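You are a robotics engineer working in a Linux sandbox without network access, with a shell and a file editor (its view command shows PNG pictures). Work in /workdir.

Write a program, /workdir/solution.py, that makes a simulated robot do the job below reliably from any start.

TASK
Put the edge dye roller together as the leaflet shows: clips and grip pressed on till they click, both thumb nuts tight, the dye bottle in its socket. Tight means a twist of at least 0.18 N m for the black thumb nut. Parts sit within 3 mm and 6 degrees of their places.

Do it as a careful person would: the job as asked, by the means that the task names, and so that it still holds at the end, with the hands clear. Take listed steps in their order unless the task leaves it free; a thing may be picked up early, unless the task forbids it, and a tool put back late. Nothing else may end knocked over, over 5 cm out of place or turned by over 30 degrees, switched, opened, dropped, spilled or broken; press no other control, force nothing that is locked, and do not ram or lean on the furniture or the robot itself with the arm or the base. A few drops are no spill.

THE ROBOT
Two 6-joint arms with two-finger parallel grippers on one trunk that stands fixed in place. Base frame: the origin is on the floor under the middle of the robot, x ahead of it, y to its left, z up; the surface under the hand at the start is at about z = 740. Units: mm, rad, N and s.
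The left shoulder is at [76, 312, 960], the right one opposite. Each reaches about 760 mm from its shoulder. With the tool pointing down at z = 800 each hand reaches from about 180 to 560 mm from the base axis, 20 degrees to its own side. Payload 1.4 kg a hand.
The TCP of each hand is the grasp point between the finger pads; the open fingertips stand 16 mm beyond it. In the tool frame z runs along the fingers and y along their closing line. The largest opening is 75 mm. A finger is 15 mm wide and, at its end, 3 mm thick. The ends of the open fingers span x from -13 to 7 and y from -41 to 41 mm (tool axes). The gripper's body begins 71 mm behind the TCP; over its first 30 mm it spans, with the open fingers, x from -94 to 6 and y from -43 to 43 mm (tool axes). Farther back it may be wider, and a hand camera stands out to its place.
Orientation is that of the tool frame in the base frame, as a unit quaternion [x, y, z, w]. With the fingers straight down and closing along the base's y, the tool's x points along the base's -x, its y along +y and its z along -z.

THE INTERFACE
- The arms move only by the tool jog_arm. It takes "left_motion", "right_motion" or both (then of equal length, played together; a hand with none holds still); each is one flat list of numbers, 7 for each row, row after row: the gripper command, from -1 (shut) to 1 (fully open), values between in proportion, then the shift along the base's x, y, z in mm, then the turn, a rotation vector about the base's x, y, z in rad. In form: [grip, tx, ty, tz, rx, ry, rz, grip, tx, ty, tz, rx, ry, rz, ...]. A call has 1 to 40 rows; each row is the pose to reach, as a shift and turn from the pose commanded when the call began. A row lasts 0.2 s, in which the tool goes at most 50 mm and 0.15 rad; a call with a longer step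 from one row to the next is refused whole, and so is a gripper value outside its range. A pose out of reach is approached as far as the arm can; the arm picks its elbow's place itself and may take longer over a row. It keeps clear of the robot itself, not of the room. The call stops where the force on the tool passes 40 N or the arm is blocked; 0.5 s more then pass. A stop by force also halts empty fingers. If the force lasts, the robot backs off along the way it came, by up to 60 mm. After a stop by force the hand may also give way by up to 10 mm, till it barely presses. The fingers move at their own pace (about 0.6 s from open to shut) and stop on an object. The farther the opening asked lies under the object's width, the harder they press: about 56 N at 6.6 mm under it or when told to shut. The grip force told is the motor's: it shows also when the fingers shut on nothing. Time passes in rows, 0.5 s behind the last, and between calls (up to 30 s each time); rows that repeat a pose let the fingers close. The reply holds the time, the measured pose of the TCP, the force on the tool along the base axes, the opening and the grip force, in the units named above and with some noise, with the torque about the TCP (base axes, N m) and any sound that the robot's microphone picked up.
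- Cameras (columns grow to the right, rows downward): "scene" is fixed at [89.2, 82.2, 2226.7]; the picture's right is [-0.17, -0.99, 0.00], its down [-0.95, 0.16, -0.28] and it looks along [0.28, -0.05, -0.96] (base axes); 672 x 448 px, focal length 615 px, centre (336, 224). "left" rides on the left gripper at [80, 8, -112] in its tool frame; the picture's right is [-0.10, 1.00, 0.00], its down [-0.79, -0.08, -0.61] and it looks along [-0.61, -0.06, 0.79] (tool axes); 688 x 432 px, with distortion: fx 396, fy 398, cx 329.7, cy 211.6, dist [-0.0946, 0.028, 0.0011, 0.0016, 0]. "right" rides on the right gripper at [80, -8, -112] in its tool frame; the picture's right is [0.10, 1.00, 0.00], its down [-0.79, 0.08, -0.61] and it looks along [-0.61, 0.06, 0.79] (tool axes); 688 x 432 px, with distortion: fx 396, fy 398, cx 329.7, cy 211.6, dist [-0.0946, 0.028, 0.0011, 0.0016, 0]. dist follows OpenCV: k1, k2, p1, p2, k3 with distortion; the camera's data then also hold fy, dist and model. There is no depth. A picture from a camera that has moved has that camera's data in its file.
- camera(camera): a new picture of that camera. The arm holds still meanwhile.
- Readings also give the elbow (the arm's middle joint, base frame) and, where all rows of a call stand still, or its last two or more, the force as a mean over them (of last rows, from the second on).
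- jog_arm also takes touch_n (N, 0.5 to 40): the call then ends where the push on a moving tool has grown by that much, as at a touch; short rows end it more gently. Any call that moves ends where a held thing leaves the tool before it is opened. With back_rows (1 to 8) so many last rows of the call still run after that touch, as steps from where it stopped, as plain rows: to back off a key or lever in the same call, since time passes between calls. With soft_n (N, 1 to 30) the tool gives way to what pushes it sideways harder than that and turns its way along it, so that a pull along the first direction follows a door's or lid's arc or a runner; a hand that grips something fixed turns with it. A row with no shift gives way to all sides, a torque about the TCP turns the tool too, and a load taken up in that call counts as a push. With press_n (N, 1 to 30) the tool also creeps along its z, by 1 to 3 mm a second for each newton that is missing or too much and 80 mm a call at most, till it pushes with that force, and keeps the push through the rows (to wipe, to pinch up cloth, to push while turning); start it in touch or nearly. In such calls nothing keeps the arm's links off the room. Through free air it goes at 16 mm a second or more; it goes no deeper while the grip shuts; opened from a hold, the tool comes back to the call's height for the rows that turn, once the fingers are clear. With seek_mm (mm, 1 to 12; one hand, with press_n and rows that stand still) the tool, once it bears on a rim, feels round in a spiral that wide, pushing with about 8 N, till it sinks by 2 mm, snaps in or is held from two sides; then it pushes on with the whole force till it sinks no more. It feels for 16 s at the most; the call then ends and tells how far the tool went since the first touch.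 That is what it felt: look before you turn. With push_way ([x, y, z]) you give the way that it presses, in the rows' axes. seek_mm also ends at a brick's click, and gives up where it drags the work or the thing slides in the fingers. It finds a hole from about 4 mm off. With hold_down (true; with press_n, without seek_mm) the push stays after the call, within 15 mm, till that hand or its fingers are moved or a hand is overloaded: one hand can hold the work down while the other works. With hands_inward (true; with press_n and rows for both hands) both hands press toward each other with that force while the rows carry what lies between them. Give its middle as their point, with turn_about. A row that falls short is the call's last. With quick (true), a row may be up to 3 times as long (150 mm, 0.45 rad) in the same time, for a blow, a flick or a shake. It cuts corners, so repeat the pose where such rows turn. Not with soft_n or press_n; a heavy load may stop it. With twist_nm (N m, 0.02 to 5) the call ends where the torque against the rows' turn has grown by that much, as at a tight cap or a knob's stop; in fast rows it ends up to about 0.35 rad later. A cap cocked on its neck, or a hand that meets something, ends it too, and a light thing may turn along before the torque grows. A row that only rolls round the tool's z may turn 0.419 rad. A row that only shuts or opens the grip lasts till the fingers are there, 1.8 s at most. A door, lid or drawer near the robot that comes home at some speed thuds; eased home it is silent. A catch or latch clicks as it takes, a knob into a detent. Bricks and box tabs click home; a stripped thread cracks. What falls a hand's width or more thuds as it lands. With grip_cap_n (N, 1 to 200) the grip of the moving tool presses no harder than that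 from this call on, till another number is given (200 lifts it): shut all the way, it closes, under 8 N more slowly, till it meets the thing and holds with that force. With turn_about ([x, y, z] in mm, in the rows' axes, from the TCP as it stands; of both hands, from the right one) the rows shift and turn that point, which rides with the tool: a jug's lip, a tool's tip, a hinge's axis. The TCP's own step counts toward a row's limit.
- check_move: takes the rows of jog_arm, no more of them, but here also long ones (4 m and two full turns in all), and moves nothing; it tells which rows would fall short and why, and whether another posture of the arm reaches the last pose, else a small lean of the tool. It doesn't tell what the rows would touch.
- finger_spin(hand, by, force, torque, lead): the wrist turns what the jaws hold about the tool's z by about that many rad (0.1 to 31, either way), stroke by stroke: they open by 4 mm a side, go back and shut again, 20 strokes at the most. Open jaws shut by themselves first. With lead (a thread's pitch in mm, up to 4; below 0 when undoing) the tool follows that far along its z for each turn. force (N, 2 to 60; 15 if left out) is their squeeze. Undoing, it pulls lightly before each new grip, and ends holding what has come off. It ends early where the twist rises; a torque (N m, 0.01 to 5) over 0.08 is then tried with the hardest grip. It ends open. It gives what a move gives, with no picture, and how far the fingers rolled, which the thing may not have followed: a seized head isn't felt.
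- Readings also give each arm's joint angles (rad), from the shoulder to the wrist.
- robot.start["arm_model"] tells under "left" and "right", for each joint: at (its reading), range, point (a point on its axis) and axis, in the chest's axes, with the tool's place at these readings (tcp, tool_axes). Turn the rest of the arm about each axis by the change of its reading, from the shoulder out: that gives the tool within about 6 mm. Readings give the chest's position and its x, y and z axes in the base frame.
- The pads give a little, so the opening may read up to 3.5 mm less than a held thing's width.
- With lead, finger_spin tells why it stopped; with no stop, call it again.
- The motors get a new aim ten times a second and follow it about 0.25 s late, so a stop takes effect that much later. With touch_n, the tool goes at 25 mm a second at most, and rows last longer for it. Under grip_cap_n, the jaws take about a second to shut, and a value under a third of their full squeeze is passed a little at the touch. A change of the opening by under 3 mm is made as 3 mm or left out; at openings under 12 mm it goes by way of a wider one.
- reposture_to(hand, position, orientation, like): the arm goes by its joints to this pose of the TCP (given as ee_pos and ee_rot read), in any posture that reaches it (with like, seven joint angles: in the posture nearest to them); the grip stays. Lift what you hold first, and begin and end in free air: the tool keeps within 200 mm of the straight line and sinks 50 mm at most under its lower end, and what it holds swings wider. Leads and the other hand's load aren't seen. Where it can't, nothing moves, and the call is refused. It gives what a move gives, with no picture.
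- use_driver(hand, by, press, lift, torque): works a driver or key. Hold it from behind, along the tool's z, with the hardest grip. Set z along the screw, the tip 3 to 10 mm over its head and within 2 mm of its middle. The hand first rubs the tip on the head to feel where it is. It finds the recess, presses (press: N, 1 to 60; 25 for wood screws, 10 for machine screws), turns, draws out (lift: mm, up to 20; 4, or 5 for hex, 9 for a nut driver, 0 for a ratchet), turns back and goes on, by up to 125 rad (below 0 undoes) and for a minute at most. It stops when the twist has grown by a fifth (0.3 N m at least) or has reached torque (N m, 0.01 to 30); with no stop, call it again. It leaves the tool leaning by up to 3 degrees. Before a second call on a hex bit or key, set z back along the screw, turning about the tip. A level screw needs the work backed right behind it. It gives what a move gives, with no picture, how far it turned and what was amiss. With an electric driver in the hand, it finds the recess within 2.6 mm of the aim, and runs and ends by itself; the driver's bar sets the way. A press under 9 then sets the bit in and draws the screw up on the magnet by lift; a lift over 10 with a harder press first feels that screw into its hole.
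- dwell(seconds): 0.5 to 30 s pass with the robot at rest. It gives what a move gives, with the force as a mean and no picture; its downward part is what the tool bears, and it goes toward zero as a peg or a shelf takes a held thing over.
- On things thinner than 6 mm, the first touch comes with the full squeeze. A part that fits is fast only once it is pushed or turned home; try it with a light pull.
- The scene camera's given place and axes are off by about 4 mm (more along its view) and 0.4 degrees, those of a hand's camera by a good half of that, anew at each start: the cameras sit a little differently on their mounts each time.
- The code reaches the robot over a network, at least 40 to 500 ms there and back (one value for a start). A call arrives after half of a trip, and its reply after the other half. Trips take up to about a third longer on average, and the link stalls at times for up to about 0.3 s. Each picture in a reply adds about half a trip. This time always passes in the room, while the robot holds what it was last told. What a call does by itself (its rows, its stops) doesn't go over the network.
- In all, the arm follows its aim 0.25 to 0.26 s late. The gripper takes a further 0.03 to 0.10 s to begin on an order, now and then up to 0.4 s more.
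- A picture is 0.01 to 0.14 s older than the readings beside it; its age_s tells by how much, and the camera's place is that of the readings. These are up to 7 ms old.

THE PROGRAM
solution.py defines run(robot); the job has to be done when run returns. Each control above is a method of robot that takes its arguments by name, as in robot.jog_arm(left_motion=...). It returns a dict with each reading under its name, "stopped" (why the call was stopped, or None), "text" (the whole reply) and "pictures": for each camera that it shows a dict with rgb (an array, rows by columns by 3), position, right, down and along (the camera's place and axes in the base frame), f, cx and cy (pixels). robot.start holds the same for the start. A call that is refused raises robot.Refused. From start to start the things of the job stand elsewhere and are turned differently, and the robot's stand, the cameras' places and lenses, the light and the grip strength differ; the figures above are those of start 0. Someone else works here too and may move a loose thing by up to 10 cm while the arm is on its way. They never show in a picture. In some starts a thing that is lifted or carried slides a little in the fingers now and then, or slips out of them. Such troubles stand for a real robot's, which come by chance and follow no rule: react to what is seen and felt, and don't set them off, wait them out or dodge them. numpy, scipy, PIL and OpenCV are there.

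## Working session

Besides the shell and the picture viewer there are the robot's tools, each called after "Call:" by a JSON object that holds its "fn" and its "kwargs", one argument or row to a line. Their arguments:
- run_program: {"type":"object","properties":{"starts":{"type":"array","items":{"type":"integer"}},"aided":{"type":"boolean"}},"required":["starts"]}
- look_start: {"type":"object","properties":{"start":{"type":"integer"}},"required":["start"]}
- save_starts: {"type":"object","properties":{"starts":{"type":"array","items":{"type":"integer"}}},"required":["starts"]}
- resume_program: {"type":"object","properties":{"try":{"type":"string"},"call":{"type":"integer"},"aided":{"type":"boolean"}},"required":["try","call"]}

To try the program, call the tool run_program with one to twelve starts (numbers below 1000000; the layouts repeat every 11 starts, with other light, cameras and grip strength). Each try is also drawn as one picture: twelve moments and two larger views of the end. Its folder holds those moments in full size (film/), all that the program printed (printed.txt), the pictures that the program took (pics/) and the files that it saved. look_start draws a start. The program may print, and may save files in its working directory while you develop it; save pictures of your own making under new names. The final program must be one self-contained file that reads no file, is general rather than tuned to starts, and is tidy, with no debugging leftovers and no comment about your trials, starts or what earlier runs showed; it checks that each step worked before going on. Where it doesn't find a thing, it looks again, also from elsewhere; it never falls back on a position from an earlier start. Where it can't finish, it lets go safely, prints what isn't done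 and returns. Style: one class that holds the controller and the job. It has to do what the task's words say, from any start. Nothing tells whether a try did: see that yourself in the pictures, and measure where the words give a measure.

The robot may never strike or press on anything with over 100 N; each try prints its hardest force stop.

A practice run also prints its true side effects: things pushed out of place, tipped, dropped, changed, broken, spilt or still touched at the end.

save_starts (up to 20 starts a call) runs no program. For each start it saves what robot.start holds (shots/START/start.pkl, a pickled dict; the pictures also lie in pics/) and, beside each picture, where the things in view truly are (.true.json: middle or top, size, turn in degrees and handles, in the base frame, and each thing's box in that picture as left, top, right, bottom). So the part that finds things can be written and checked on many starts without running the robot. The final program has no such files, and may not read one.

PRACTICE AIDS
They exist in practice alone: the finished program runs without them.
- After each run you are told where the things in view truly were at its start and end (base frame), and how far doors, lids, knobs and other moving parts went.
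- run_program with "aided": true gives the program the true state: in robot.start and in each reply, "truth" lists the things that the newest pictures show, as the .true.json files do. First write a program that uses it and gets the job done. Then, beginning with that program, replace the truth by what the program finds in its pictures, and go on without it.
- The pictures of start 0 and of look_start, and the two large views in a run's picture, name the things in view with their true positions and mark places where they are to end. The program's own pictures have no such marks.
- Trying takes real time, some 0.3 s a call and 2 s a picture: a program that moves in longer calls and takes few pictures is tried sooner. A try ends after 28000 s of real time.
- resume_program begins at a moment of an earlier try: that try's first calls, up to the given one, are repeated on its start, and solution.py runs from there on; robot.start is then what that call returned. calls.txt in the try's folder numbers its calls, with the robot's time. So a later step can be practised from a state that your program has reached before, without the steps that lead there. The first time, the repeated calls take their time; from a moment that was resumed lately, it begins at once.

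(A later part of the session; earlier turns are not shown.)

```bash
cd /workdir; cat src/c_arm.py src/d_see.py
```

```text
# ---------------------------------------------------------------- the arm and its hand

DOWN = np.diag([-1.0, 1.0, -1.0])
UPPER_ARM, FOREARM, WRIST_LINK, ELBOW_BEND, SHOULDER_OUT = 264.0, 252.24, 74.0, 0.2402, 20.0
WRIST_TO_TCP = np.array([44.0, 0.0, 166.3])
LIMITS = np.array([(-1.6, 1.6), (-0.6, 1.9), (0.42, 2.8), (-1.5, 1.5), (-1.5, 1.5), (-2.03, 2.03)])
STIFFNESS = np.array([80.0, 80.0, 80.0, 10.0, 10.0, 10.0])
DRAG = np.array([3.5, -8.0, 8.0, 6.0, -5.0, 5.0]) * 1e-3
FLAW_DOUBT = np.square(np.r_[[rad(1.9)] * 6, [rad(2.4)] * 4, [2.2] * 3, [rad(0.7)] * 3, [1.9 / 300] * 9,
                             [1.0] * 3, [rad(0.2)] * 3])
FLAWS = len(FLAW_DOUBT)
TRUNK_FRONT, TRUNK_TOP = 160.0, 870.0
HAND_CORNERS = np.array([(x, y * side, z) for side in SIDES for x, y, z in (
    (7, 41, 16), (10, 60, -60), (-102, 60, -45), (-90, 45, -215), (0, 45, -215), (106, 24, -100), (106, 24, -138))], float)
WIDEST = 75.0
FINGERTIP = 16.0
LEAN_STEP = 7.5


def forward(shoulder, q):
    a, b, t = q[1], q[1] + q[2] - ELBOW_BEND, q[1] + q[2] + q[3]
    out = SHOULDER_OUT + UPPER_ARM * np.sin(a) + FOREARM * np.sin(b) + WRIST_LINK * np.sin(t)
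    up = UPPER_ARM * np.cos(a) + FOREARM * np.cos(b) + WRIST_LINK * np.cos(t)
    R = rot(Z * q[0]) @ rot(Y * (t - np.pi)) @ rot(X * q[4]) @ rot(Z * q[5]) @ DOWN
    return frame(shoulder + (out * np.cos(q[0]), out * np.sin(q[0]), up) + R @ WRIST_TO_TCP, R)


def inverse(shoulder, poses, offsets=0.0):
    """Joint angles for tool poses, and the room left to the joints' limits and the trunk (negative: out of reach)."""
    R, (low, high) = poses[..., :3, :3], LIMITS.T + offsets
    wrist = poses[..., :3, 3] - R @ WRIST_TO_TCP - shoulder
    az = np.arctan2(wrist[..., 1], wrist[..., 0])
    c, s = np.cos(az), np.sin(az)
    across = c[..., None] * R[..., 1, :] - s[..., None] * R[..., 0, :]
    t = np.pi + np.arctan2(-c * R[..., 0, 2] - s * R[..., 1, 2], -R[..., 2, 2])
    out = np.hypot(wrist[..., 0], wrist[..., 1]) - SHOULDER_OUT - WRIST_LINK * np.sin(t)
    up = wrist[..., 2] - WRIST_LINK * np.cos(t)
    stretch = (out ** 2 + up ** 2 - UPPER_ARM ** 2 - FOREARM ** 2) / (2 * UPPER_ARM * FOREARM)
    longest = np.cos(low[2] - ELBOW_BEND)
    bend = np.arccos(np.clip(stretch, -1, longest))
    a = np.arctan2(out, up) - np.arctan2(FOREARM * np.sin(bend), UPPER_ARM + FOREARM * np.cos(bend))
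    q = np.stack([az, a, bend + ELBOW_BEND, t - a - bend - ELBOW_BEND, np.arcsin(np.clip(across[..., 2], -1, 1)),
                  np.arctan2(-across[..., 0], across[..., 1])], -1)
    room = np.minimum(q - low, high - q)
    room[..., 2] = np.minimum(high[2] - q[..., 2], (longest - stretch) * 2)
    ahead, above = (poses[..., k, 3:] + R[..., k, :] @ HAND_CORNERS.T - edge
                    for k, edge in ((0, TRUNK_FRONT), (2, TRUNK_TOP)))
    return q, np.minimum(room.min(-1), (np.maximum(ahead, above).min(-1) - 25) / 150)


def jacobian(shoulder, q):
    here = forward(shoulder, q)
    outward, across = np.array([np.cos(q[0]), np.sin(q[0]), 0]), np.array([-np.sin(q[0]), np.cos(q[0]), 0])
    a, b, t = q[1], q[1] + q[2] - ELBOW_BEND, q[1] + q[2] + q[3]
    links = [SHOULDER_OUT * outward] + [size * (np.sin(lean) * outward + np.cos(lean) * Z)
                                        for size, lean in ((UPPER_ARM, a), (FOREARM, b), (WRIST_LINK, t))]
    pivots = shoulder + np.cumsum([np.zeros(3), *links, np.zeros(3)], axis=0)
    axes = np.array([Z, across, across, across, np.sin(t) * Z - np.cos(t) * outward, -here[:3, 2]])
    return np.r_[np.cross(axes, here[:3, 3] - pivots).T, axes.T]


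def joint_flaws(shoulder, pose):
    J = jacobian(shoulder, inverse(shoulder, pose)[0])
    return np.c_[J, J[:, 1:5] * J[2, 1:5] / 1000]


@cache
def mid_flaws(*shoulder):
    middle = np.add(shoulder, (340, -50 * np.sign(shoulder[1]), -110))
    return middle, joint_flaws(np.array(shoulder), frame(middle, aimed(0, 10, 0))) * np.repeat((1, 0), 3)[:, None]


def flaw_basis(shoulder, pose):
    """How the true tool pose departs from the read one: by the joints' offsets and sag, by a shift and turn of the
    whole arm, by a warp of its space, and by what is left over here and now."""
    middle, there = mid_flaws(*shoulder)
    warp = np.kron(pose[:3, 3] - middle, np.eye(6, 3))
    return np.c_[joint_flaws(shoulder, pose) - there, np.eye(6), warp, np.eye(6)]


def within_reach(shoulder, pose):
    """The pose, moved level along the arm and tipped as far as it takes to reach it."""
    if inverse(shoulder, pose)[1] >= 0.015:
        return pose
    outward = unit((pose[:3, 3] - shoulder) * (1, 1, 0))
    shifts, tips = np.arange(-120, 121, 3), np.arange(-24, 25, 1.5)
    tries = np.array([[nudged(pose, np.r_[ORIGIN, np.cross(Z, outward) * rad(tip)])] * len(shifts) for tip in tips])
    tries[..., :3, 3] += np.outer(shifts, outward)
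    worth = np.minimum(inverse(shoulder, tries)[1], 0.015) * 1e4 - np.hypot(shifts, 4 * tips[:, None])
    return tries[np.unravel_index(worth.argmax(), worth.shape)]


def eased(length, pace):
    """Fractions of a move, one a row, that speed up to pace mm a row and slow down again."""
    for count in range(1, 200):
        steps = np.minimum(np.minimum(np.arange(count) + 1, count - np.arange(count)) * pace / 3, pace)
        if steps.sum() >= length:
            break
    return np.cumsum(steps) / steps.sum()


def line_to(start, end, pace):
    return [nudged(start, gap(end, start) * s) for s in eased(distance(start, end), pace)]


def aimed(azimuth, pitch, roll):
    return turn(Z, azimuth) @ turn(Y, -pitch) @ turn(Z, roll) @ DOWN


def finger_shape(side):
    """The part of a finger that the hand's camera sees, with its pad in the plane y = 0."""
    knee = [(7.05, 0.06, -11), (7.05, 7.54, -11), (-29.5, 0.9, -11), (-29.5, 2.9, -11)]
    tip = [(x, y, 16.1) for x in (-5.4, 6.9) for y in (0.06, 2.84)]
    root = [(7.5, 0.06, -50), (7.5, 23.4, -50), (-40.2, 0.9, -30), (-40.2, 2.9, -30)]
    form = shape(hull(np.array(tip + knee) * (1, side, 1), 'black', 1.5),
                 hull(np.array(knee + root) * (1, side, 1), 'black', 3))
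    x, z = form.rows[:, 0, 0], form.rows[:, 0, 2]
    seen = (z > -45) & ((z > -27) | (x > 0))
    form.rows, form.tones = form.rows[seen], form.tones[seen]
    return form


FINGERS = {side: finger_shape(side) for side in SIDES}
KNUCKLES = {side: shape(hull(np.array([(x, y, z) for x, z in ((8, -46), (8, -75), (-100, -75), (-100, -40), (-60, -30),
                                                              (-40, -22)) for y in (-0.5, 25 if z < -39 else 6)])
                             * (1, side, 1), 'black', edges=False)) for side in SIDES}
PALM = shape(box((-100, 10), (-64, 64), (-100, -60), 'black', edges=False))


def hand_items(tool, opening):
    """The hand as placed shapes that can hide things from its camera."""
    return [(PALM, tool)] + [(forms[side], tool @ frame((0, side * opening / 2, 0)))
                             for side in SIDES for forms in (FINGERS, KNUCKLES)]


def along_line(corners, step):
    corners = np.array(corners, float)
    return np.concatenate([np.linspace(a, b, int(norm(b - a) / step) + 2) for a, b in zip(corners, corners[1:])])


def lattice(low, high, step):
    axes = [np.linspace(a, b, int((b - a) / step + 0.999) + 1) for a, b in zip(low, high)]
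    return np.stack(np.meshgrid(*axes), -1).reshape(-1, 3)


FINGER_SKIN = np.concatenate([
    along_line([(7, 0, -20), (7, 0, 16), (-5.4, 0, 16), (-30, 0, -10)], 3.5),
    along_line([(7, 7.5, -11), (7, 2.9, 16), (-5.4, 2.9, 16), (-30, 5, -10)], 3.5),
    along_line([(7, 7.5, -11), (8, 24, -52), (9, 24, -70)], 6), along_line([(7, 0, -20), (9, 0, -60)], 8),
    along_line([(-30, 2, -10), (-48, 3, -23), (-68, 4, -33), (-102, 5, -41), (-102, 24, -56), (8, 24, -52)], 7),
    along_line([(-30, 7, -11), (-50, 20, -42)], 7), along_line([(-12, 6, -4), (-20, 21, -45)], 7)])
HAND_SKIN = np.concatenate([
    lattice((-100, -48, -62), (12, 48, -62), 20), lattice((12, -48, -95), (12, 48, -75), 20),
    lattice((-100, -48, -95), (-100, 48, -95), 20), along_line([(-10, 0, -114), (70, 0, -114)], 9),
    lattice((66, -24, -138), (106, 24, -100), 14), lattice((-90, -45, -215), (0, 45, -125), 45)])


def skin(opening):
    """Points on the hand's outside, in the tool frame."""
    return np.concatenate([(FINGER_SKIN + Y * opening / 2) * (1, side, 1) for side in SIDES] + [HAND_SKIN])


def on_pad(points):
    """Whether points, given in the tool frame, lie within a pad's outline."""
    x, z = points[..., 0], points[..., 2]
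    return (x < 6.5) & (z < 15.5) & (z > -14) & (x > z - 20.5)


def grasp(sort, p, pose):
    """A tool pose in a part's frame, with the middle of the pads' hold and a cost for how weak that is."""
    face = lattice(*p.face, 1.5)
    held = face[on_pad(carry(inv(pose), face))]
    extent = np.sqrt(held.var(axis=0).sum()) if len(held) > 3 else 0.0
    points = carry(pose, np.r_[skin(p.width + 3), skin(p.width + 10)])
    points = points[norm(points - sort.middle, axis=1) < sort.radius + 2]
    free = extent > 1.7 and not any((depth_in(solid, points) > -1.2).any() for solid in sort.form.solids)
    return Record(pose=pose, pinch=p, spot=held.mean(axis=0) if len(held) else p.point,
                  cost=p.cost + (3.5 / extent) ** 2 if free else np.inf)


def grasps_of(sort):
    """All grasps of a part; those that follow each other differ by one step of lean about the closing line."""
    if sort.grasps is None:
        sort.grasps = []
        for p, depth, flip, lean in product(sort.pinches, (1, 3, 5.5, 8.5, 12.5), SIDES, np.arange(0, 360, LEAN_STEP)):
            z = turn(p.axis, lean) @ -Z
            R = np.array([np.cross(p.axis * flip, z), p.axis * flip, z]).T
            sort.grasps.append(grasp(sort, p, frame(p.point - R @ (0.5, 0, FINGERTIP - depth), R)))
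    return sort.grasps


# ---------------------------------------------------------------- free space
# What stands on the table is kept as a map of heights, one cell a square millimetre.

MAP_CORNER, MAP_SIZE = np.array([130, -840]), (800, 1680)
MARGINS = (1, 2, 4, 8)


def height_maps(items):
    """The heights of placed shapes, grown by each of MARGINS."""
    tops = np.full(MAP_SIZE, TABLE, np.float32)
    for form, pose in items:
        for solid in form.solids:
            corners = carry(pose, solid.corners)[:, :2] - MAP_CORNER
            (x0, y0), (x1, y1) = (np.clip(np.round(c), 0, MAP_SIZE).astype(int)
                                  for c in (corners.min(axis=0), corners.max(axis=0) + 1))
            normals = solid.planes[:, :3] @ pose[:3, :3].T
            offsets = solid.planes[:, 3] - normals @ pose[:3, 3]
            x, y = np.arange(x0, x1)[:, None] + MAP_CORNER[0], np.arange(y0, y1) + MAP_CORNER[1]
            top, bottom = np.full((2, x1 - x0, y1 - y0), np.inf) * np.reshape((1, -1), (2, 1, 1))
            for n, d in zip(normals, offsets):
                z = -(n[0] * x + n[1] * y + d) / (n[2] if abs(n[2]) > 1e-4 else 1e-4)
                top, bottom = (top, np.maximum(bottom, z)) if n[2] < -1e-4 else (np.minimum(top, z), bottom)
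            tops[x0:x1, y0:y1] = np.maximum(tops[x0:x1, y0:y1], np.where(top > bottom, top, 0))
    return [cv2.dilate(tops, cv2.getStructuringElement(cv2.MORPH_ELLIPSE, (2 * m + 1,) * 2)) + m for m in MARGINS]


def height_at(heights, points):
    cells = np.clip(np.round(points[..., :2] - MAP_CORNER), 0, np.subtract(MAP_SIZE, 1)).astype(np.int32)
    return heights[cells[..., 0], cells[..., 1]]


def clearance(maps, poses, points):
    """For each pose the widest of MARGINS that the points, riding with it, keep from everything; else 0."""
    room = np.zeros(len(poses))
    for first in range(0, len(poses), 500):
        left = np.arange(first, min(first + 500, len(poses)))
        block = poses[left].astype(np.float32)
        placed = points.astype(np.float32) @ block[:, :3, :3].transpose(0, 2, 1) + block[:, None, :3, 3]
        for margin, heights in zip(MARGINS, maps):
            free = (placed[..., 2] >= height_at(heights, placed)).all(axis=1)
            left, placed = left[free], placed[free]
            room[left] = margin
    return room


# ---------------------------------------------------------------- finding and measuring shapes

WORK_AREA = np.array([(220.0, -700.0), (800.0, 700.0)])


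def on_level(picture, camera, pixels, height):
    rays = sight(picture, camera, pixels)
    return camera[:3, 3] + rays * ((height - camera[2, 3]) / np.minimum(rays[:, 2], -0.02))[:, None]


def white_balance(picture, camera):
    """Gains that give the table top its usual colour."""
    spots = lattice((*WORK_AREA[0], TABLE), (*WORK_AREA[1], TABLE), 8)
    pixels, depth = project(picture, camera, spots)
    u, v = pixels[in_frame(picture, pixels, depth)].astype(int).T
    colours = picture['rgb'][v, u].astype(float)
    low, high = np.percentile(colours.min(axis=1), (72, 92))
    table = colours[(colours.min(axis=1) >= low) & (colours.min(axis=1) <= high)]
    return (TONES['table'] / table.mean(axis=0)).astype(np.float32)


def likeness(colours, tones):
    """How well colours pass for tones in some light, shade or gloss, from 0 to 1."""
    tones = np.asarray(tones, np.float32)
    size = norm(tones, axis=-1)
    gloss = colours.min(axis=-1) - tones.min(axis=-1) * colours.max(axis=-1) / tones.max(axis=-1)
    colours = colours - np.clip(gloss, 0, 30)[..., None]
    along = (colours * tones).sum(-1) / size
    near = np.clip(along, 0.45 * size, 1.25 * size + 45)
    off = (colours * colours).sum(-1) - 2 * near * along + near * near
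    return np.exp(-0.5 * off / (9 + 0.09 * near) ** 2)


def agreement(picture, line, where, strength, moved):
    """How well a picture bears out an outline, in edges and in colour, from 0 to 1."""
    fit = support(where, strength, moved, 1.0)[0]
    known = np.nan_to_num(norm(line.due, axis=1)) > 45
    inner = line.pixels + (moved[:, None] - 2.2) * line.normal
    colours = cv2.remap(picture['levels'], inner[None].astype(np.float32), None, cv2.INTER_LINEAR)[0]
    fit[known] *= 0.3 + 0.7 * likeness(colours[known], line.tones[known])
    weight = np.where(line.rim, 1.0, 0.35)
    return fit @ weight / (weight.sum() + 5)


def align(picture, camera, form, expected, spread, others, rng, seed=None):
    """Lays a shape on its edges, coarse to fine, given its expected pose and that pose's covariance.

    seed: a pose that is about right in the picture. Gives the pose, the information gained and the agreement;
    None if the shape is out of sight."""
    root = np.linalg.cholesky(spread)
    pose, left_open = expected, spread
    if seed is not None:
        sight_line = carry(seed, form.middle) - camera[:3, 3]
        sideways = np.cross(np.eye(3), unit(sight_line)) @ lever(seed[:3, :3] @ form.middle)[:3]
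        pose, left_open = seed, inv(inv(spread) + sideways.T @ sideways / (1 + form.radius / 40) ** 2)
    line = outline(picture, camera, form, pose, others + [(form, pose)])
    if len(line.points) < 12:
        return None
    J = np.c_[line.gain, np.cross(line.points - pose[:3, 3], line.gain)]
    span = np.clip(3 * np.percentile(np.sqrt((J @ left_open * J).sum(1)), 75), 4, 60)
    for _ in range(7):
        scale = min(1.0, 16 / span)
        shown = rescaled(picture, scale) if scale < 1 else picture
        line = outline(shown, camera, form, pose, others + [(form, pose)])
        if len(line.points) < 12:
            return None
        J = np.c_[line.gain, np.cross(line.points - pose[:3, 3], line.gain)]
        where, strength = edge_marks(shown, line, round(span * scale))
        change, information = best_shift(J, where, strength, root, gap(expected, pose), span * scale, rng)
        pose, moved = nudged(pose, change), J @ change
        if span <= 5 and np.percentile(np.abs(moved), 90) < 1.2:
            break
        span = max(4, span / 3, min(span / 1.5, np.percentile(np.abs(moved), 90) / scale))
    return Record(pose=pose, information=information, agreement=agreement(shown, line, where, strength, moved))


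def rescaled(picture, scale):
    levels = cv2.resize(picture['levels'], None, fx=scale, fy=scale,
                        interpolation=cv2.INTER_AREA if scale < 1 else cv2.INTER_CUBIC)
    return dict(picture, rgb=levels, levels=levels, f=picture['f'] * scale, fy=picture.get('fy', picture['f']) * scale,
                cx=(picture['cx'] + 0.5) * scale - 0.5, cy=(picture['cy'] + 0.5) * scale - 0.5)


def covered(picture, camera, items, grow):
    """A mask of the pixels that placed shapes cover."""
    mask = np.zeros(picture['rgb'].shape[:2], np.uint8)
    for form, pose in items:
        for solid in form.solids:
            pixels, depth = project(picture, camera, carry(pose, solid.corners))
            if (depth > 5).sum() >= 3:
                cv2.fillConvexPoly(mask, cv2.convexHull(pixels[depth > 5].round().astype(np.int32)), 1)
    return cv2.dilate(mask, np.ones((2 * grow + 1,) * 2, np.uint8)) > 0


def edge_responses(picture, hidden, pad):
    """A function that gives, for a direction (0 to 11) and the tone on the inner side, where edges of that sort lie."""
    levels = cv2.GaussianBlur(picture['levels'], (0, 0), 0.7)
    gx, gy = (cv2.Sobel(levels, cv2.CV_32F, *order) / 8 for order in ((1, 0), (0, 1)))
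    xx, xy, yy = (gx * gx).sum(2), (gx * gy).sum(2), (gy * gy).sum(2)
    floor = (1.5 + 0.02 * levels.mean(axis=2)) ** 2

    @cache
    def alike(tone):
        return likeness(levels, tone)

    def widened(edge):
        return cv2.GaussianBlur(cv2.dilate(edge, np.ones((3, 3), np.uint8)), (0, 0), 0.8)

    @cache
    def response(direction, tone, stands_out):
        c, s = np.cos(direction * np.pi / 6), np.sin(direction * np.pi / 6)
        edge = (np.float32(c * c - s * s) * (xx - yy) + np.float32(4 * c * s) * xy) / (xx + yy + floor)
        inner, outer = (np.roll(alike(tone), (round(k * s), round(k * c)), (0, 1)) if tone else 1 for k in (2, -2))
        if stands_out:
            edge = widened((0.25 + 0.75 * np.maximum(edge, 0)) * (0.05 + 0.95 * inner) * (1 - 0.85 * outer))
        else:
            edge = widened(np.maximum(edge, 0) * (0.05 + 0.95 * inner)) * (1 - widened(np.maximum(-edge, 0)))
        return np.pad(np.where(hidden, np.float32(0.12), edge), pad, constant_values=0.12)

    return response


def scan(picture, camera, sort, turns, low, high, floor, hiding):
    """Slides a part's outlines over the stretch of table from low to high; gives (score, pose), best first.

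    turns: the orientations to try; floor: the height it would rest on; hiding: placed shapes in front of it."""
    centre = np.r_[(low + high) / 2, floor]
    away = norm(centre - camera[:3, 3])
    scale = float(np.clip((14 + sort.radius / 5) * away / (sort.radius * picture['f']), 0.15, 2.2))
    small, pad = rescaled(picture, scale), 200
    response = edge_responses(small, covered(small, camera, hiding, 2), pad)
    size = np.array(small['rgb'].shape[1::-1])
    tiles = np.ceil((high - low) / (0.3 * away)).astype(int)
    half = np.r_[(high - low) / tiles / 2, 0]
    found = []
    for index in np.ndindex(*tiles):
        place = np.r_[low, floor] + half * (2 * np.r_[index, 0] + 1)
        aloft = place + Z * sort.middle[2]
        window, depth = project(small, camera, aloft + half * [(a, b, 0) for a in SIDES for b in SIDES])
        (u0, v0), (u1, v1) = (np.clip(w, 0, size).astype(int) for w in (window.min(axis=0), window.max(axis=0) + 1))
        if depth.min() < 60 or u1 - u0 < 3 or v1 - v0 < 3:
            continue
        for R in turns:
            pose = resting(sort, R, place)
            middle = carry(pose, sort.middle)
            line = outline(small, camera, sort.laden, pose, [(sort.laden, pose)], border=-pad)
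            offsets = np.clip(np.round(line.pixels - project(small, camera, middle)[0]), -pad, pad).astype(int) + pad
            directions = np.round(np.arctan2(*line.normal.T[::-1]) * 6 / np.pi).astype(int) % 12
            known = np.nan_to_num(norm(line.due, axis=1)) > 45
            total, weights = np.zeros((v1 - v0, u1 - u0), np.float32), 1e-6
            for k in np.linspace(0, len(offsets) - 1, min(len(offsets), 40 + int(sort.radius / 2))).astype(int):
                tone = () if np.isnan(line.tones[k, 0]) else tuple(line.tones[k])
                edges = response(directions[k] % (12 if tone else 6), tone, known[k])
                weight = 1.0 if line.rim[k] else 0.4
                total += np.float32(weight) * edges[v0 + offsets[k, 1]:, u0 + offsets[k, 0]:][:v1 - v0, :u1 - u0]
                weights += weight
            for _ in range(2):
                v, u = np.unravel_index(total.argmax(), total.shape)
                spot = on_level(small, camera, (u0 + u, v0 + v), middle[2])[0]
                found.append((total[v, u] / weights, shifted(pose, spot - middle)))
                cv2.circle(total, (int(u), int(v)), 10, 0, -1)
    return sorted(found, key=lambda f: -f[0])


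def distinct(found, sort, count, apart, turned=np.inf):
    """The first few of scored poses that differ in place, or in the way their axes lie, from those before."""
    kept = []
    for score, pose in found:
        if len(kept) < count and all(
                norm(carry(pose, sort.middle) - carry(other, sort.middle)) > apart
                or norm(rotvec(nearest_spin(sort, pose, other)[:3, :3] @ other[:3, :3].T)) > rad(turned)
                for _, other in kept):
            kept.append((score, pose))
    return kept


def fitted_mount(picture, mount, opening, rng):
    """A hand camera's true pose on its tool, from where the open fingers show."""
    items = [(FINGERS[side], frame((0, side * opening / 2, 0))) for side in SIDES]
    fitted = mount
    for span in (24, 8, 5):
        lines = [outline(picture, fitted, *item, items) for item in items]
        J = np.concatenate([-np.c_[e.gain, np.cross(e.points - fitted[:3, 3], e.gain)][e.rim] for e in lines])
        where, strength = (np.concatenate([marks[e.rim] for marks, e in zip(both, lines)])
                           for both in zip(*[edge_marks(picture, e, span) for e in lines]))
        root = np.sqrt(doubt(3, 3, 0.3, 0.3))
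        fitted = nudged(fitted, best_shift(J, where, strength, root, gap(mount, fitted), span, rng)[0])
    return fitted
```

```bash
cd /workdir; sed -n 1,520p src/e_job.py
```

```text
# ---------------------------------------------------------------- the job

CRUISE = TABLE + 125
GONE, SEEN, SURE = 0.27, 0.4, 0.52
PICK_GAP, RELEASE_GAP = 6.0, 4.0
SKEWS = [frame(12 * Z, rot(rad((a, 0, b)))) @ frame(-12 * Z)
         for a, b in sorted(product((0, -11, 11, -22, 22), repeat=2), key=norm)]
PECKS = lattice((-5, -5, 0), (5, 5, 0), 0.5)[:, :2]
PATIENCE = 16


class Job:
    """Keeps an estimate of the arms and of everything on the table, and puts the roller together."""

    def __init__(self, robot):
        self.robot = robot
        self.rng = np.random.default_rng(0)
        self.things = []
        self.spread = np.diag(np.r_[FLAW_DOUBT, FLAW_DOUBT, np.zeros(6 * 20)])
        self.arms = [self.new_arm('left', 1, slice(0, FLAWS)), self.new_arm('right', -1, slice(FLAWS, 2 * FLAWS))]
        self.overview = None
        self.hints = {}
        self.heard = []
        self.setbacks = 0

    def new_arm(self, name, side, slot):
        start = self.robot.start
        read = frame(start[name + '_ee_pos'], Rotation.from_quat(start[name + '_ee_rot']).as_matrix())
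        picture = start['pictures'][name]
        given = inv(read) @ given_camera(picture)
        gains = white_balance(picture, given_camera(picture))
        opening = start[name + '_gripper_width']
        return Record(name=name, side=side, slot=slot, shoulder=np.add(start['chest position'], (60, 300 * side, 0)),
                      read=read, aim=read, opening=opening, asked=WIDEST, force=ORIGIN, torque=ORIGIN,
                      flaws=np.zeros(FLAWS), given=given, gains=[gains], load=None, width=0.0, parked=False,
                      mount=fitted_mount(dict(picture, levels=picture['rgb'] * gains), given, opening, self.rng))

    # ------------------------------------------------------------ what is where
    # One Kalman filter holds the errors of both arms' readings and of every thing's pose.
    # The pose of a held thing is kept in the tool frame.

    def tool(self, arm):
        """Where the hand truly is."""
        return nudged(arm.read, flaw_basis(arm.shoulder, arm.read) @ arm.flaws)

    def pose_of(self, thing):
        return thing.pose if thing.arm is None else self.tool(thing.arm) @ thing.pose

    def known(self, sort):
        return [thing for thing in self.things if thing.sort is sort]

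    def loose(self, sort):
        return [thing for thing in self.known(sort) if thing.seat is None]

    @property
    def base(self):
        return self.known(BASE)[0]

    def standing(self, *but):
        """The things that no hand holds, as placed shapes."""
        return [(t.sort.form, t.pose) for t in self.things if t.arm is None and not any(t is b for b in but)]

    def add(self, sort, pose, own_doubt, on=None):
        first = min(set(range(2 * FLAWS, len(self.spread), 6)) - {t.slot.start for t in self.things})
        thing = Record(sort=sort, pose=pose, slot=slice(first, first + 6), arm=None, seat=None, due=None,
                       agreement=0.0)
        self.things.append(thing)
        self.tie(thing, self.riding(pose, on), own_doubt)
        return thing

    def forget(self, thing):
        self.things = [t for t in self.things if t is not thing]
        self.tie(thing, self.riding(thing.pose, None), 0)

    def riding(self, pose, on):
        """How the error of a pose follows from the state, where it rides on a thing or an arm."""
        rows = np.zeros((6, len(self.spread)))
        if any(on is arm for arm in self.arms):
            rows[:, on.slot] = lever(pose[:3, 3] - self.tool(on)[:3, 3]) @ flaw_basis(on.shoulder, on.read)
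        elif on is not None:
            rows[:, on.slot] = lever(pose[:3, 3] - on.pose[:3, 3])
        return rows

    def tie(self, thing, rows, own_doubt):
        shared = rows @ self.spread
        self.spread[thing.slot], self.spread[:, thing.slot] = shared, shared.T
        self.spread[thing.slot, thing.slot] = shared @ rows.T + own_doubt

    def loosen(self, thing, more_doubt):
        self.spread[thing.slot, thing.slot] += more_doubt

    def relative(self, arm, thing):
        """How the error of a thing's pose, as the arm's camera would see it, follows from the state."""
        if thing.arm is arm:
            rows = self.riding(None, None)
            rows[:, thing.slot] = in_axes(self.tool(arm))
            return rows
        return self.riding(thing.pose, thing) - self.riding(thing.pose, arm)

    def fuse(self, view, thing, fit):
        rows = self.relative(view.arm, thing)
        prior = rows @ self.spread @ rows.T
        ray = unit(fit.pose[:3, 3] - self.camera_of(view.arm)[:3, 3])
        floor = doubt(0.15, 0.15, 12 / thing.sort.radius + 0.05, 12 / thing.sort.radius + 0.05)
        floor[:3, :3] += 0.5 ** 2 * np.outer(ray, ray)
        soften = inv(np.eye(6) + fit.information @ floor)
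        pull = soften @ (inv(prior) + fit.information) @ gap(fit.pose, self.pose_of(thing))
        gain = self.spread @ rows.T @ inv(np.eye(6) + soften @ fit.information @ prior)
        change = gain @ pull
        self.spread -= gain @ soften @ fit.information @ rows @ self.spread
        self.spread = (self.spread + self.spread.T) / 2
        for arm in self.arms:
            arm.flaws = arm.flaws + change[arm.slot]
        for each in self.things:
            twist, axis = change[each.slot], each.pose[:3, :3] @ each.sort.axis * each.sort.round
            each.pose = nudged(each.pose, np.r_[twist[:3], twist[3:] - axis * (axis @ twist[3:])])

    def absorb(self, reply):
        for arm in self.arms:
            read = frame(reply[arm.name + '_ee_pos'], Rotation.from_quat(reply[arm.name + '_ee_rot']).as_matrix())
            moved = distance(read, arm.read)
            keep = np.r_[np.ones(FLAWS - 6), [np.exp(-moved / 150 - min(moved / 15, 0.15))] * 6]
            arm.flaws = arm.flaws * keep
            self.spread[arm.slot] *= keep[:, None]
            self.spread[:, arm.slot] *= keep
            self.spread[arm.slot, arm.slot] += np.diag(FLAW_DOUBT * (1 - keep ** 2))
            arm.read, arm.opening = read, reply[arm.name + '_gripper_width']
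            arm.force, arm.torque = (np.array(reply[arm.name + key]) for key in ('_wrist_force', '_ft_torque'))

    # ------------------------------------------------------------ moving
    # Goals are true poses; arm.aim is the read pose at which the present command would leave an unloaded arm.

    def room(self, arm, poses):
        """How much room the arm has left to its limits, with the hand truly at these poses."""
        shift = arm.flaws[10:13] - mid_flaws(*arm.shoulder)[1][:3] @ arm.flaws[:10]
        return inverse(arm.shoulder + shift, poses, arm.flaws[:6])[1]

    def command_for(self, arm, goal, push=ORIGIN, sway=0.0):
        """The command that brings the hand to a true pose and makes it push (N) and twist (N mm) there.

        sway: how far to lean on each joint besides, as a multiple of what its friction takes up."""
        read = nudged(goal, -flaw_basis(arm.shoulder, goal) @ arm.flaws)
        wrench = np.r_[push, ORIGIN][:6]
        if arm.load:
            weight = Z * arm.load.sort.weight
            wrench += np.r_[weight, np.cross(goal[:3, :3] @ carry(arm.load.pose, arm.load.sort.middle), weight)]
        q = inverse(arm.shoulder, read)[0]
        give = jacobian(arm.shoulder, q).T @ wrench / 1000 / STIFFNESS + DRAG * sway
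        return nudged(read, gap(forward(arm.shoulder, q + give), forward(arm.shoulder, q)))

    def send(self, arm, commands, **options):
        """Plays commands, one a row; tells whether the arm went all the way."""
        rows = []
        for command in commands:
            before = rows[-1] if rows else arm.aim
            count = int(distance(command, before) / 44) + 1
            rows += [nudged(before, gap(command, before) * (k + 1) / count) for k in range(count)]
        arm.parked = False
        for first in range(0, len(rows), 40):
            motion = [float(v) for row in rows[first:first + 40]
                      for v in (2 * arm.asked / WIDEST - 1, *gap(row, arm.aim))]
            reply = self.robot.jog_arm(**{arm.name + '_motion': motion}, **options)
            self.absorb(reply)
            self.heard.append(str(reply.get('heard')))
            stopped = reply['stopped'] or 'out of reach' in reply['text']
            arm.aim = arm.read if stopped else rows[:first + 40][-1]
            self.check_grip(arm)
            if stopped:
                return False
        return True

    def check_grip(self, arm):
        """Notices by the fingers' opening that a held part has slipped out or round."""
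        if arm.load and abs(arm.opening - arm.width) > np.clip(arm.width / 2, 0.5, 3):
            if arm.opening < 0.5:
                self.lose(arm.load, 'has slipped out')
            arm.width = arm.opening
            raise RuntimeError(f'the {arm.load.sort.name} has slipped in the fingers')

    def planned(self, arm):
        """The true pose that the present command aims for."""
        here = self.tool(arm)
        return nudged(here, gap(arm.aim, self.command_for(arm, here)))

    def rock_through(self, arm, *stations):
        """Goes by stations of (pose, push, rows), rocking the joints so that their friction doesn't bend the way."""
        path = [arm.aim]
        for pose, push, rows in stations:
            start, end = path[-1], self.command_for(arm, pose, push)
            path += [nudged(start, gap(end, start) * (k + 1) / rows) for k in range(rows)]
        path = path[1:] + [end] * 3
        rock = gap(self.command_for(arm, pose, push, 1.3), end)
        return self.send(arm, [nudged(command, rock * (-1) ** (left + 1) * min(1, left / 3))
                               for command, left in zip(path, reversed(range(len(path))))])

    def creep(self, arm, goal, pace=3.0, push=ORIGIN):
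        """Goes slowly and straight to a pose, at pace mm a row."""
        rows = int(distance(arm.aim, self.command_for(arm, goal, push)) / pace) + 1
        return self.rock_through(arm, (goal, push, int(np.clip(rows, 2, 36))))

    def rise(self, arm, height):
        self.creep(arm, within_reach(arm.shoulder, shifted(self.tool(arm), height * Z)), pace=5)

    def settle(self, arm, goal, within=1.0):
        """Goes straight to a pose in free air, and corrects till it is there."""
        for _ in range(2):
            command = self.command_for(arm, goal)
            lead = line_to(arm.aim, command, 12) if distance(arm.aim, command) > 6 else []
            shake = [self.command_for(arm, goal, sway=sway) for sway in (1.8, -1.5, 1.2, -0.9, 0.6, 0)]
            if not self.send(arm, lead + shake):
                break
            off = gap(self.tool(arm), goal)
            arm.aim = nudged(arm.aim, off * (0.7 if norm(off[:3]) > 2.5 else 0.45))
            if norm(off * (1, 1, 0.5, 50, 50, 50)) < within:
                break

    def bulk(self, arm):
        """Points on the hand and what it holds, in the tool frame."""
        if arm.load:
            return np.r_[skin(arm.opening), carry(arm.load.pose, arm.load.sort.form.rows[::3, 0])]
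        return np.r_[skin(arm.opening), skin(arm.asked)]

    def raised(self, arm, pose):
        """The pose, lifted clear of what stands below it and brought within reach."""
        points = carry(pose, self.bulk(arm))
        lack = (height_at(self.maps()[-1], points) - points[:, 2]).max()
        return within_reach(arm.shoulder, shifted(pose, Z * max(lack, 0)))

    def travel(self, arm, goal):
        """Goes up as far as needed, across and down to a pose, with the other arm out of the way."""
        for other in self.arms:
            if other is not arm and not other.parked and not self.is_home(arm, goal):
                self.park(other)
        for _ in range(3):
            start = self.planned(arm)
            q0, q1 = inverse(arm.shoulder, np.array([start, goal]))[0]
            ends = [forward(arm.shoulder, q0 + (q1 - q0) * s) for s in np.linspace(0, 1, 9)]
            length = sum(map(distance, ends, ends[1:]))
            across = np.array([forward(arm.shoulder, q0 + (q1 - q0) * s) for s in np.r_[0, eased(length, 38)]])
            points = self.bulk(arm) @ across[:, :3, :3].transpose(0, 2, 1) + across[:, None, :3, 3]
            ground = height_at(self.maps()[-1], points) + (14 if length > 60 else 0)
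            if norm((goal - start)[:2, 3]) > 130:
                ground = np.maximum(ground, CRUISE)
            lack = (ground - points[..., 2]).max(axis=1)
            level = (across[:, 2, 3] + lack)[lack > 0].max(initial=0)
            across[:, 2, 3] = np.maximum(across[:, 2, 3], level)
            path = list(across[1:])
            if level > start[2, 3] + 1:
                path = line_to(start, across[0], 30) + path
            if level > goal[2, 3] + 1:
                path += line_to(across[-1], goal, 24)
            commands = [within_reach(arm.shoulder, self.command_for(arm, pose)) for pose in path]
            if self.send(arm, commands) or distance(arm.read, commands[-1]) < 20:
                return
            self.rise(arm, 40)
        raise RuntimeError(f'the {arm.name} arm is blocked')

    def home(self, arm):
        return frame(arm.shoulder + (120, 330 * arm.side, 70), aimed(70 * arm.side, 15, 0))

    def is_home(self, arm, pose):
        return distance(pose, self.home(arm)) < 1

    def park(self, arm):
        if not arm.parked:
            self.travel(arm, self.home(arm))
            arm.parked = True

    def maps(self, *but):
        return height_maps(self.standing(*but))

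    def open_to(self, arm, opening, commands=(), **options):
        """Opens or shuts the fingers, and then plays commands."""
        arm.asked = float(np.clip(opening, 0, WIDEST))
        return self.send(arm, [arm.aim, *commands], **options)

    # ------------------------------------------------------------ seeing

    def camera_of(self, arm):
        return self.tool(arm) @ arm.mount

    def snap(self, arm):
        picture = self.robot.camera(camera=arm.name)['pictures'][arm.name]
        arm.read = given_camera(picture) @ inv(arm.given)
        if len(arm.gains) < 7 and picture['along'][2] < -0.6:
            arm.gains.append(white_balance(picture, self.camera_of(arm)))
        return Record(arm=arm, picture=dict(picture, levels=picture['rgb'] * np.median(arm.gains, axis=0).astype('f')))

    def around(self, arm, but=None):
        """Everything but one thing that can show in the arm's camera, as placed shapes."""
        return hand_items(self.tool(arm), arm.opening) + [
            (t.sort.form, self.pose_of(t)) for t in self.things if t is not but]

    def measure(self, view, thing, seed=None, form=None):
        """Corrects the estimate by a thing's edges; gives how well they agree, or None if it is out of sight."""
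        rows = self.relative(view.arm, thing)
        fit = align(view.picture, self.camera_of(view.arm), form or thing.sort.form, self.pose_of(thing),
                    rows @ self.spread @ rows.T, self.around(view.arm, thing), self.rng, seed)
        thing.agreement = fit and fit.agreement
        if fit and fit.agreement > SEEN:
            self.fuse(view, thing, fit)
        return thing.agreement

    def look(self, arm, *wanted, but=None):
        """Takes a picture, and measures the wanted things after the largest others in it."""
        view = self.snap(arm)
        camera, marks = self.camera_of(arm), []
        for thing in self.things:
            if thing.arm is None and not any(thing is w for w in (but, *wanted)):
                pixels, depth = project(view.picture, camera, carry(thing.pose, thing.sort.form.corners))
                size = in_frame(view.picture, pixels, depth).mean() * thing.sort.radius / max(depth.mean(), 100)
                if size > 0.08 and depth.mean() < 420:
                    marks.append((size, thing))
        for thing in [t for _, t in sorted(marks, key=lambda m: -m[0])[:3]] + list(wanted):
            self.measure(view, thing)
        return view

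    def go_and_look(self, spot, *wanted, away=230, side=0, but=None):
        """Looks at a spot from a free place, in a new direction each time that side is another number."""
        best = []
        heights = self.maps()[-1]
        for arm in (arm for arm in self.arms if arm.load is None):
            azimuth, points = heading(spot - arm.shoulder), skin(WIDEST)
            for pitch in (-15, 0, 12, 24, 36):
                for roll in (-70, -35, 0, 35, 70):
                    R = aimed(azimuth, pitch, roll)
                    ray = R @ unit((-0.5, 0, 0.86))
                    for back in range(away, away + 160, 15):
                        pose = frame(spot - ray * back - R @ arm.mount[:3, 3], R)
                        placed = carry(pose, points)
                        if (placed[:, 2] > np.maximum(height_at(heights, placed) + 12, self.lowest_safe())).all():
                            room = self.room(arm, pose)
                            cost = (back / 60 + abs(ray[2] + 0.8) * 12 + abs(roll - 45 * side) / 25
                                    + 1.5 * arm.parked + norm(spot - arm.shoulder) / 100)
                            if room > 0.06:
                                best.append((cost, arm, pose))
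                            break
        if not best:
            raise RuntimeError('a place cannot be looked at')
        _, arm, pose = min(best, key=lambda b: b[0])
        arm.asked = WIDEST
        self.travel(arm, pose)
        return self.look(arm, *wanted, but=but)

    def lowest_safe(self):
        """How low a hand may go over ground that has not been looked at."""
        return TABLE + 55 if self.known(BOTTLE) and all(map(self.known, FIXTURES)) else CRUISE

    def floor_at(self, point):
        for thing in self.things:
            if thing.sort in FIXTURES:
                slab = thing.sort.form.solids[0].corners.max(axis=0)
                if (np.abs(carry(inv(thing.pose), point)[:2]) < slab[:2]).all():
                    return TABLE + slab[2]
        return TABLE

    def recognise(self, view, sort, spot, reach, hints=()):
        """The best fit of a part that is not known yet within reach of a spot, lying flat or else askew."""
        arm, fixture = view.arm, sort in FIXTURES
        camera, others = self.camera_of(arm), self.around(arm)
        hiding = hand_items(self.tool(arm), arm.opening) + self.standing(*[t for t in self.things if t.sort in FIXTURES])
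        found = scan(view.picture, camera, sort, stances(sort, 6 if fixture else 15), spot[:2] - reach,
                     spot[:2] + reach, TABLE, hiding)

        def tried(pose, own_doubt):
            rows = self.riding(pose, arm)
            fit = align(view.picture, camera, sort.laden, pose, own_doubt + rows @ self.spread @ rows.T, others,
                        self.rng, pose)
            return [Record(fit=fit, guess=pose, own_doubt=own_doubt, score=fit.agreement)] if fit else []

        flat = []
        for _, pose in distinct(found, sort, 3 if fixture else 7, sort.radius / 2, 25):
            ray = carry(pose, sort.middle) - camera[:3, 3]
            floor = self.floor_at(carry(pose, sort.middle) + ray * 9 / ray[2])
            flat += tried(shifted(pose, ray * (floor - TABLE) / ray[2]), doubt(6, 0.4, 0.3, 7))
        flat.sort(key=lambda f: -f.score)
        heights = self.maps()[-1]
        askew = [f for each in flat[:0 if fixture else 3]
                 if height_at(heights, carry(each.fit.pose, sort.form.corners)).max() > TABLE + MARGINS[-1] + 2
                 for f in tried(each.fit.pose, doubt(5, 5, 9, 5)) if lowest(sort.form, f.fit.pose) > TABLE - 6]
        hinted = [f for pose in hints for f in tried(pose, doubt(3, 0.9, 1.5, 3))]
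        return max(hinted + flat + askew, key=lambda f: f.score - 0.06 * (f.own_doubt[2, 2] > 1), default=None)

    def adopt(self, view, sort, found):
        thing = self.add(sort, found.guess, found.own_doubt + doubt(30, 0, 0, 10))
        self.measure(view, thing, found.fit.pose, sort.laden)
        thing.agreement = None
        return thing

    def leads(self, sort):
        """Places where the scene camera shows something like that part, which no known thing accounts for."""
        if self.overview is None:
            for arm in self.arms:
                self.park(arm)
            picture = self.robot.camera(camera='scene')['pictures']['scene']
            self.overview = dict(picture, levels=picture['rgb'] * white_balance(picture, given_camera(picture)))
        hiding = self.standing(*[t for t in self.things if t.sort in FIXTURES and sort not in FIXTURES])
        turns = stances(sort, 6 if sort in FIXTURES else 15 if sort.radius > 30 else 45)
        found = scan(self.overview, given_camera(self.overview), sort, turns, *WORK_AREA, TABLE, hiding)
        spots = [carry(pose, sort.middle) for _, pose in distinct(found, sort, 12, max(30, sort.radius * 0.7))]
        return [spot for spot in spots if self.in_range(spot)][:6]

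    def in_range(self, spot):
        return WORK_AREA[0, 0] - 20 < spot[0] and min(norm(spot - arm.shoulder) for arm in self.arms) < 745

    def places_to_look(self, sort, hints):
        for pose in hints:
            yield carry(pose, sort.middle), 50, 0
        for pose in hints[-1:]:
            yield carry(pose, sort.middle), 130, 1
            self.overview = None
        for spot in self.leads(sort):
            yield spot, 45, 0
        for spot in lattice((310, -600, TABLE), (710, 600, TABLE), 200):
            yield spot, 130, -1

    def find(self, sort):
        """Looks for one more thing of a sort: where it was last, where the scene camera shows its like, everywhere."""
        hints = self.hints.get(sort.name, ())
        least = SEEN + 0.2 * (sort in (CHEEK, PLATE))
        for spot, reach, side in self.places_to_look(sort, hints):
            if not self.in_range(spot):
                continue
            view = self.go_and_look(spot, away=int(200 + sort.radius / 2 + reach / 2), side=side)
            found = self.recognise(view, sort, spot, reach, hints)
            if not found or found.score < least or not self.in_range(found.fit.pose[:3, 3]):
                continue
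            thing = self.adopt(view, sort, found)
            for rider, place in sort.riders:
                self.add(rider, thing.pose @ frame(place), doubt(1.0, 0.4, 0.6, 0.8), thing)
            if sort in FIXTURES and found.score > SURE:
                return
            spot = carry(thing.pose, sort.middle)
            view = self.go_and_look(spot, thing, away=int(190 + sort.radius / 2), side=side - 1 if side > -1 else 1)
            if sort in FIXTURES or (thing.agreement or 0) > max(least + 0.03, found.score - 0.15, 0.95 - found.score):
                return
            self.forget(thing)
            found = self.recognise(view, sort, spot, 35)
            if found and found.score > least + SURE - SEEN:
                self.adopt(view, sort, found)
                return
        self.overview = None
        raise RuntimeError(f'no {sort.name} can be found')

    # ------------------------------------------------------------ planning

    def grasp_costs(self, sort, grasps, poses, maps, finger_gap, steepest, run_up=ORIGIN):
        """What it costs to hold a part, by pose, arm, grasp and spin of the part."""
        turned = np.array(poses)[:, None] @ sort.spins
        local = np.array([g.pose for g in grasps])
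        own, widths, spots = (np.array(v) for v in zip(*[(g.cost, g.pinch.width, g.spot) for g in grasps]))
        up = turned[..., 2, :3]
        n, s, g = np.nonzero((np.abs(up @ local[:, :3, 1].T) < np.sin(rad(steepest)))
                             & (up @ local[:, :3, 2].T < -0.2) & np.isfinite(own))
        tools = turned[n, s] @ local[g]
        before = tools.copy()
        before[:, :3, 3] += run_up
        above = before.copy()
        above[:, 2, 3] += 25
        room = np.array([np.min([self.room(arm, p) for p in (tools, before, above)], axis=0) for arm in self.arms])
        free = np.zeros(len(tools))
        for width in set(widths):
            k = np.flatnonzero((widths[g] == width) & (room.max(axis=0) > 0.03))
            points = np.r_[skin(min(width + 2 * finger_gap, WIDEST)), skin(width)[:2 * len(FINGER_SKIN):2]]
            free[k] = clearance(maps, tools[k], points)
            if abs(run_up[1]) > 1:
                free[k] = np.minimum(free[k], clearance(maps, before[k], points))
        overhang = np.einsum('kij,kj->ki', turned[n, s, :3, :3], sort.middle - spots[g])
        twist = sort.weight * (np.cross(overhang, Z) * tools[:, :3, 1]).sum(axis=1)
        cost = (own[g] + np.interp(free, (0, *MARGINS), (np.inf, 5, 1.6, 0.4, 0)) + (twist / 25) ** 2
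                + 2 * (1 + tools[:, 2, 2]) + 4 * tools[:, 2, 1] ** 2
                + np.where(room > 0.03, 40 * np.maximum(0.25 - room, 0) ** 2 + 0.03 / np.maximum(room, 0.03), np.inf))
        table = np.full((len(turned), 2, len(grasps), len(sort.spins)), np.inf, np.float32)
        table[n, :, g, s] = np.nan_to_num(cost.T, nan=np.inf, posinf=np.inf)
        return table

    def best_spins(self, *how):
        table = self.grasp_costs(*how)
        return table.min(axis=3), table.argmin(axis=3)

    def free_spots(self, thing, maps):
        """A few places on the bare table, with room around them, to set a part down."""
        room = cv2.distanceTransform((maps[0] < TABLE + 2).astype(np.uint8), cv2.DIST_L2, 3)
        spots = lattice((290, -520, TABLE), (560, 520, TABLE), 15)
        wide = height_at(room, spots) - thing.sort.radius
        in_the_way = np.exp(-((spots[:, 1] - self.base.pose[1, 3]) / 130) ** 2) * (thing.sort is BOTTLE)
        worth = np.minimum(wide, 65) - np.abs(spots[:, 1]) / 25 - np.abs(spots[:, 0] - 380) / 8 - 40 * in_the_way
        chosen = []
        for k in np.argsort(-worth):
            if wide[k] > 25 and len(chosen) < 4 and all(norm(spots[k] - other) > 130 for other in chosen):
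                chosen.append(spots[k])
        return chosen

    def first_grasps(self, thing, grasps, maps):
        """What it costs to take a part up, by arm and grasp; with the part's spin and the hand's skew for each.

        A small part that can hardly be reached is pinched askew, to bring it nearer."""
        sort = thing.sort
        if thing.arm:
            cost = np.full((2, len(grasps)), np.inf)
            cost[int(thing.arm is self.arms[1]), -1] = 0
            return cost, np.zeros(cost.shape, int), np.zeros(cost.shape, int)
        tables = [self.best_spins(sort, grasps, [thing.pose], maps, PICK_GAP, 22)]
        for skew in SKEWS[1:] if sort.radius < 60 and tables[0][0].min() > 9 else ():
            extra = 3 + np.square(np.degrees(norm(rotvec(skew))) / 9)
            askew = [Record(pose=g.pose @ skew, pinch=g.pinch, spot=g.spot,
                            cost=g.cost + extra if g.pinch.cost < 1 else np.inf) for g in grasps]
            tables.append(self.best_spins(sort, askew, [thing.pose], maps, PICK_GAP + 1, 32))
        costs, spins = (np.concatenate(both) for both in zip(*tables))
        costs = costs + self.rng.uniform(0, 1.5 * self.setbacks, costs.shape)
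        best = costs.argmin(axis=0)
        return costs.min(axis=0), np.take_along_axis(spins, best[None], 0)[0], best

    def plan(self, thing, seat, aside=False, without=None):
        """The first move on the cheapest way of a part to its seat, by way of the table where it must be.

        aside: the first move has to end on the table; without: a thing to think away."""
        sort, maps = thing.sort, self.maps(thing, without)
```

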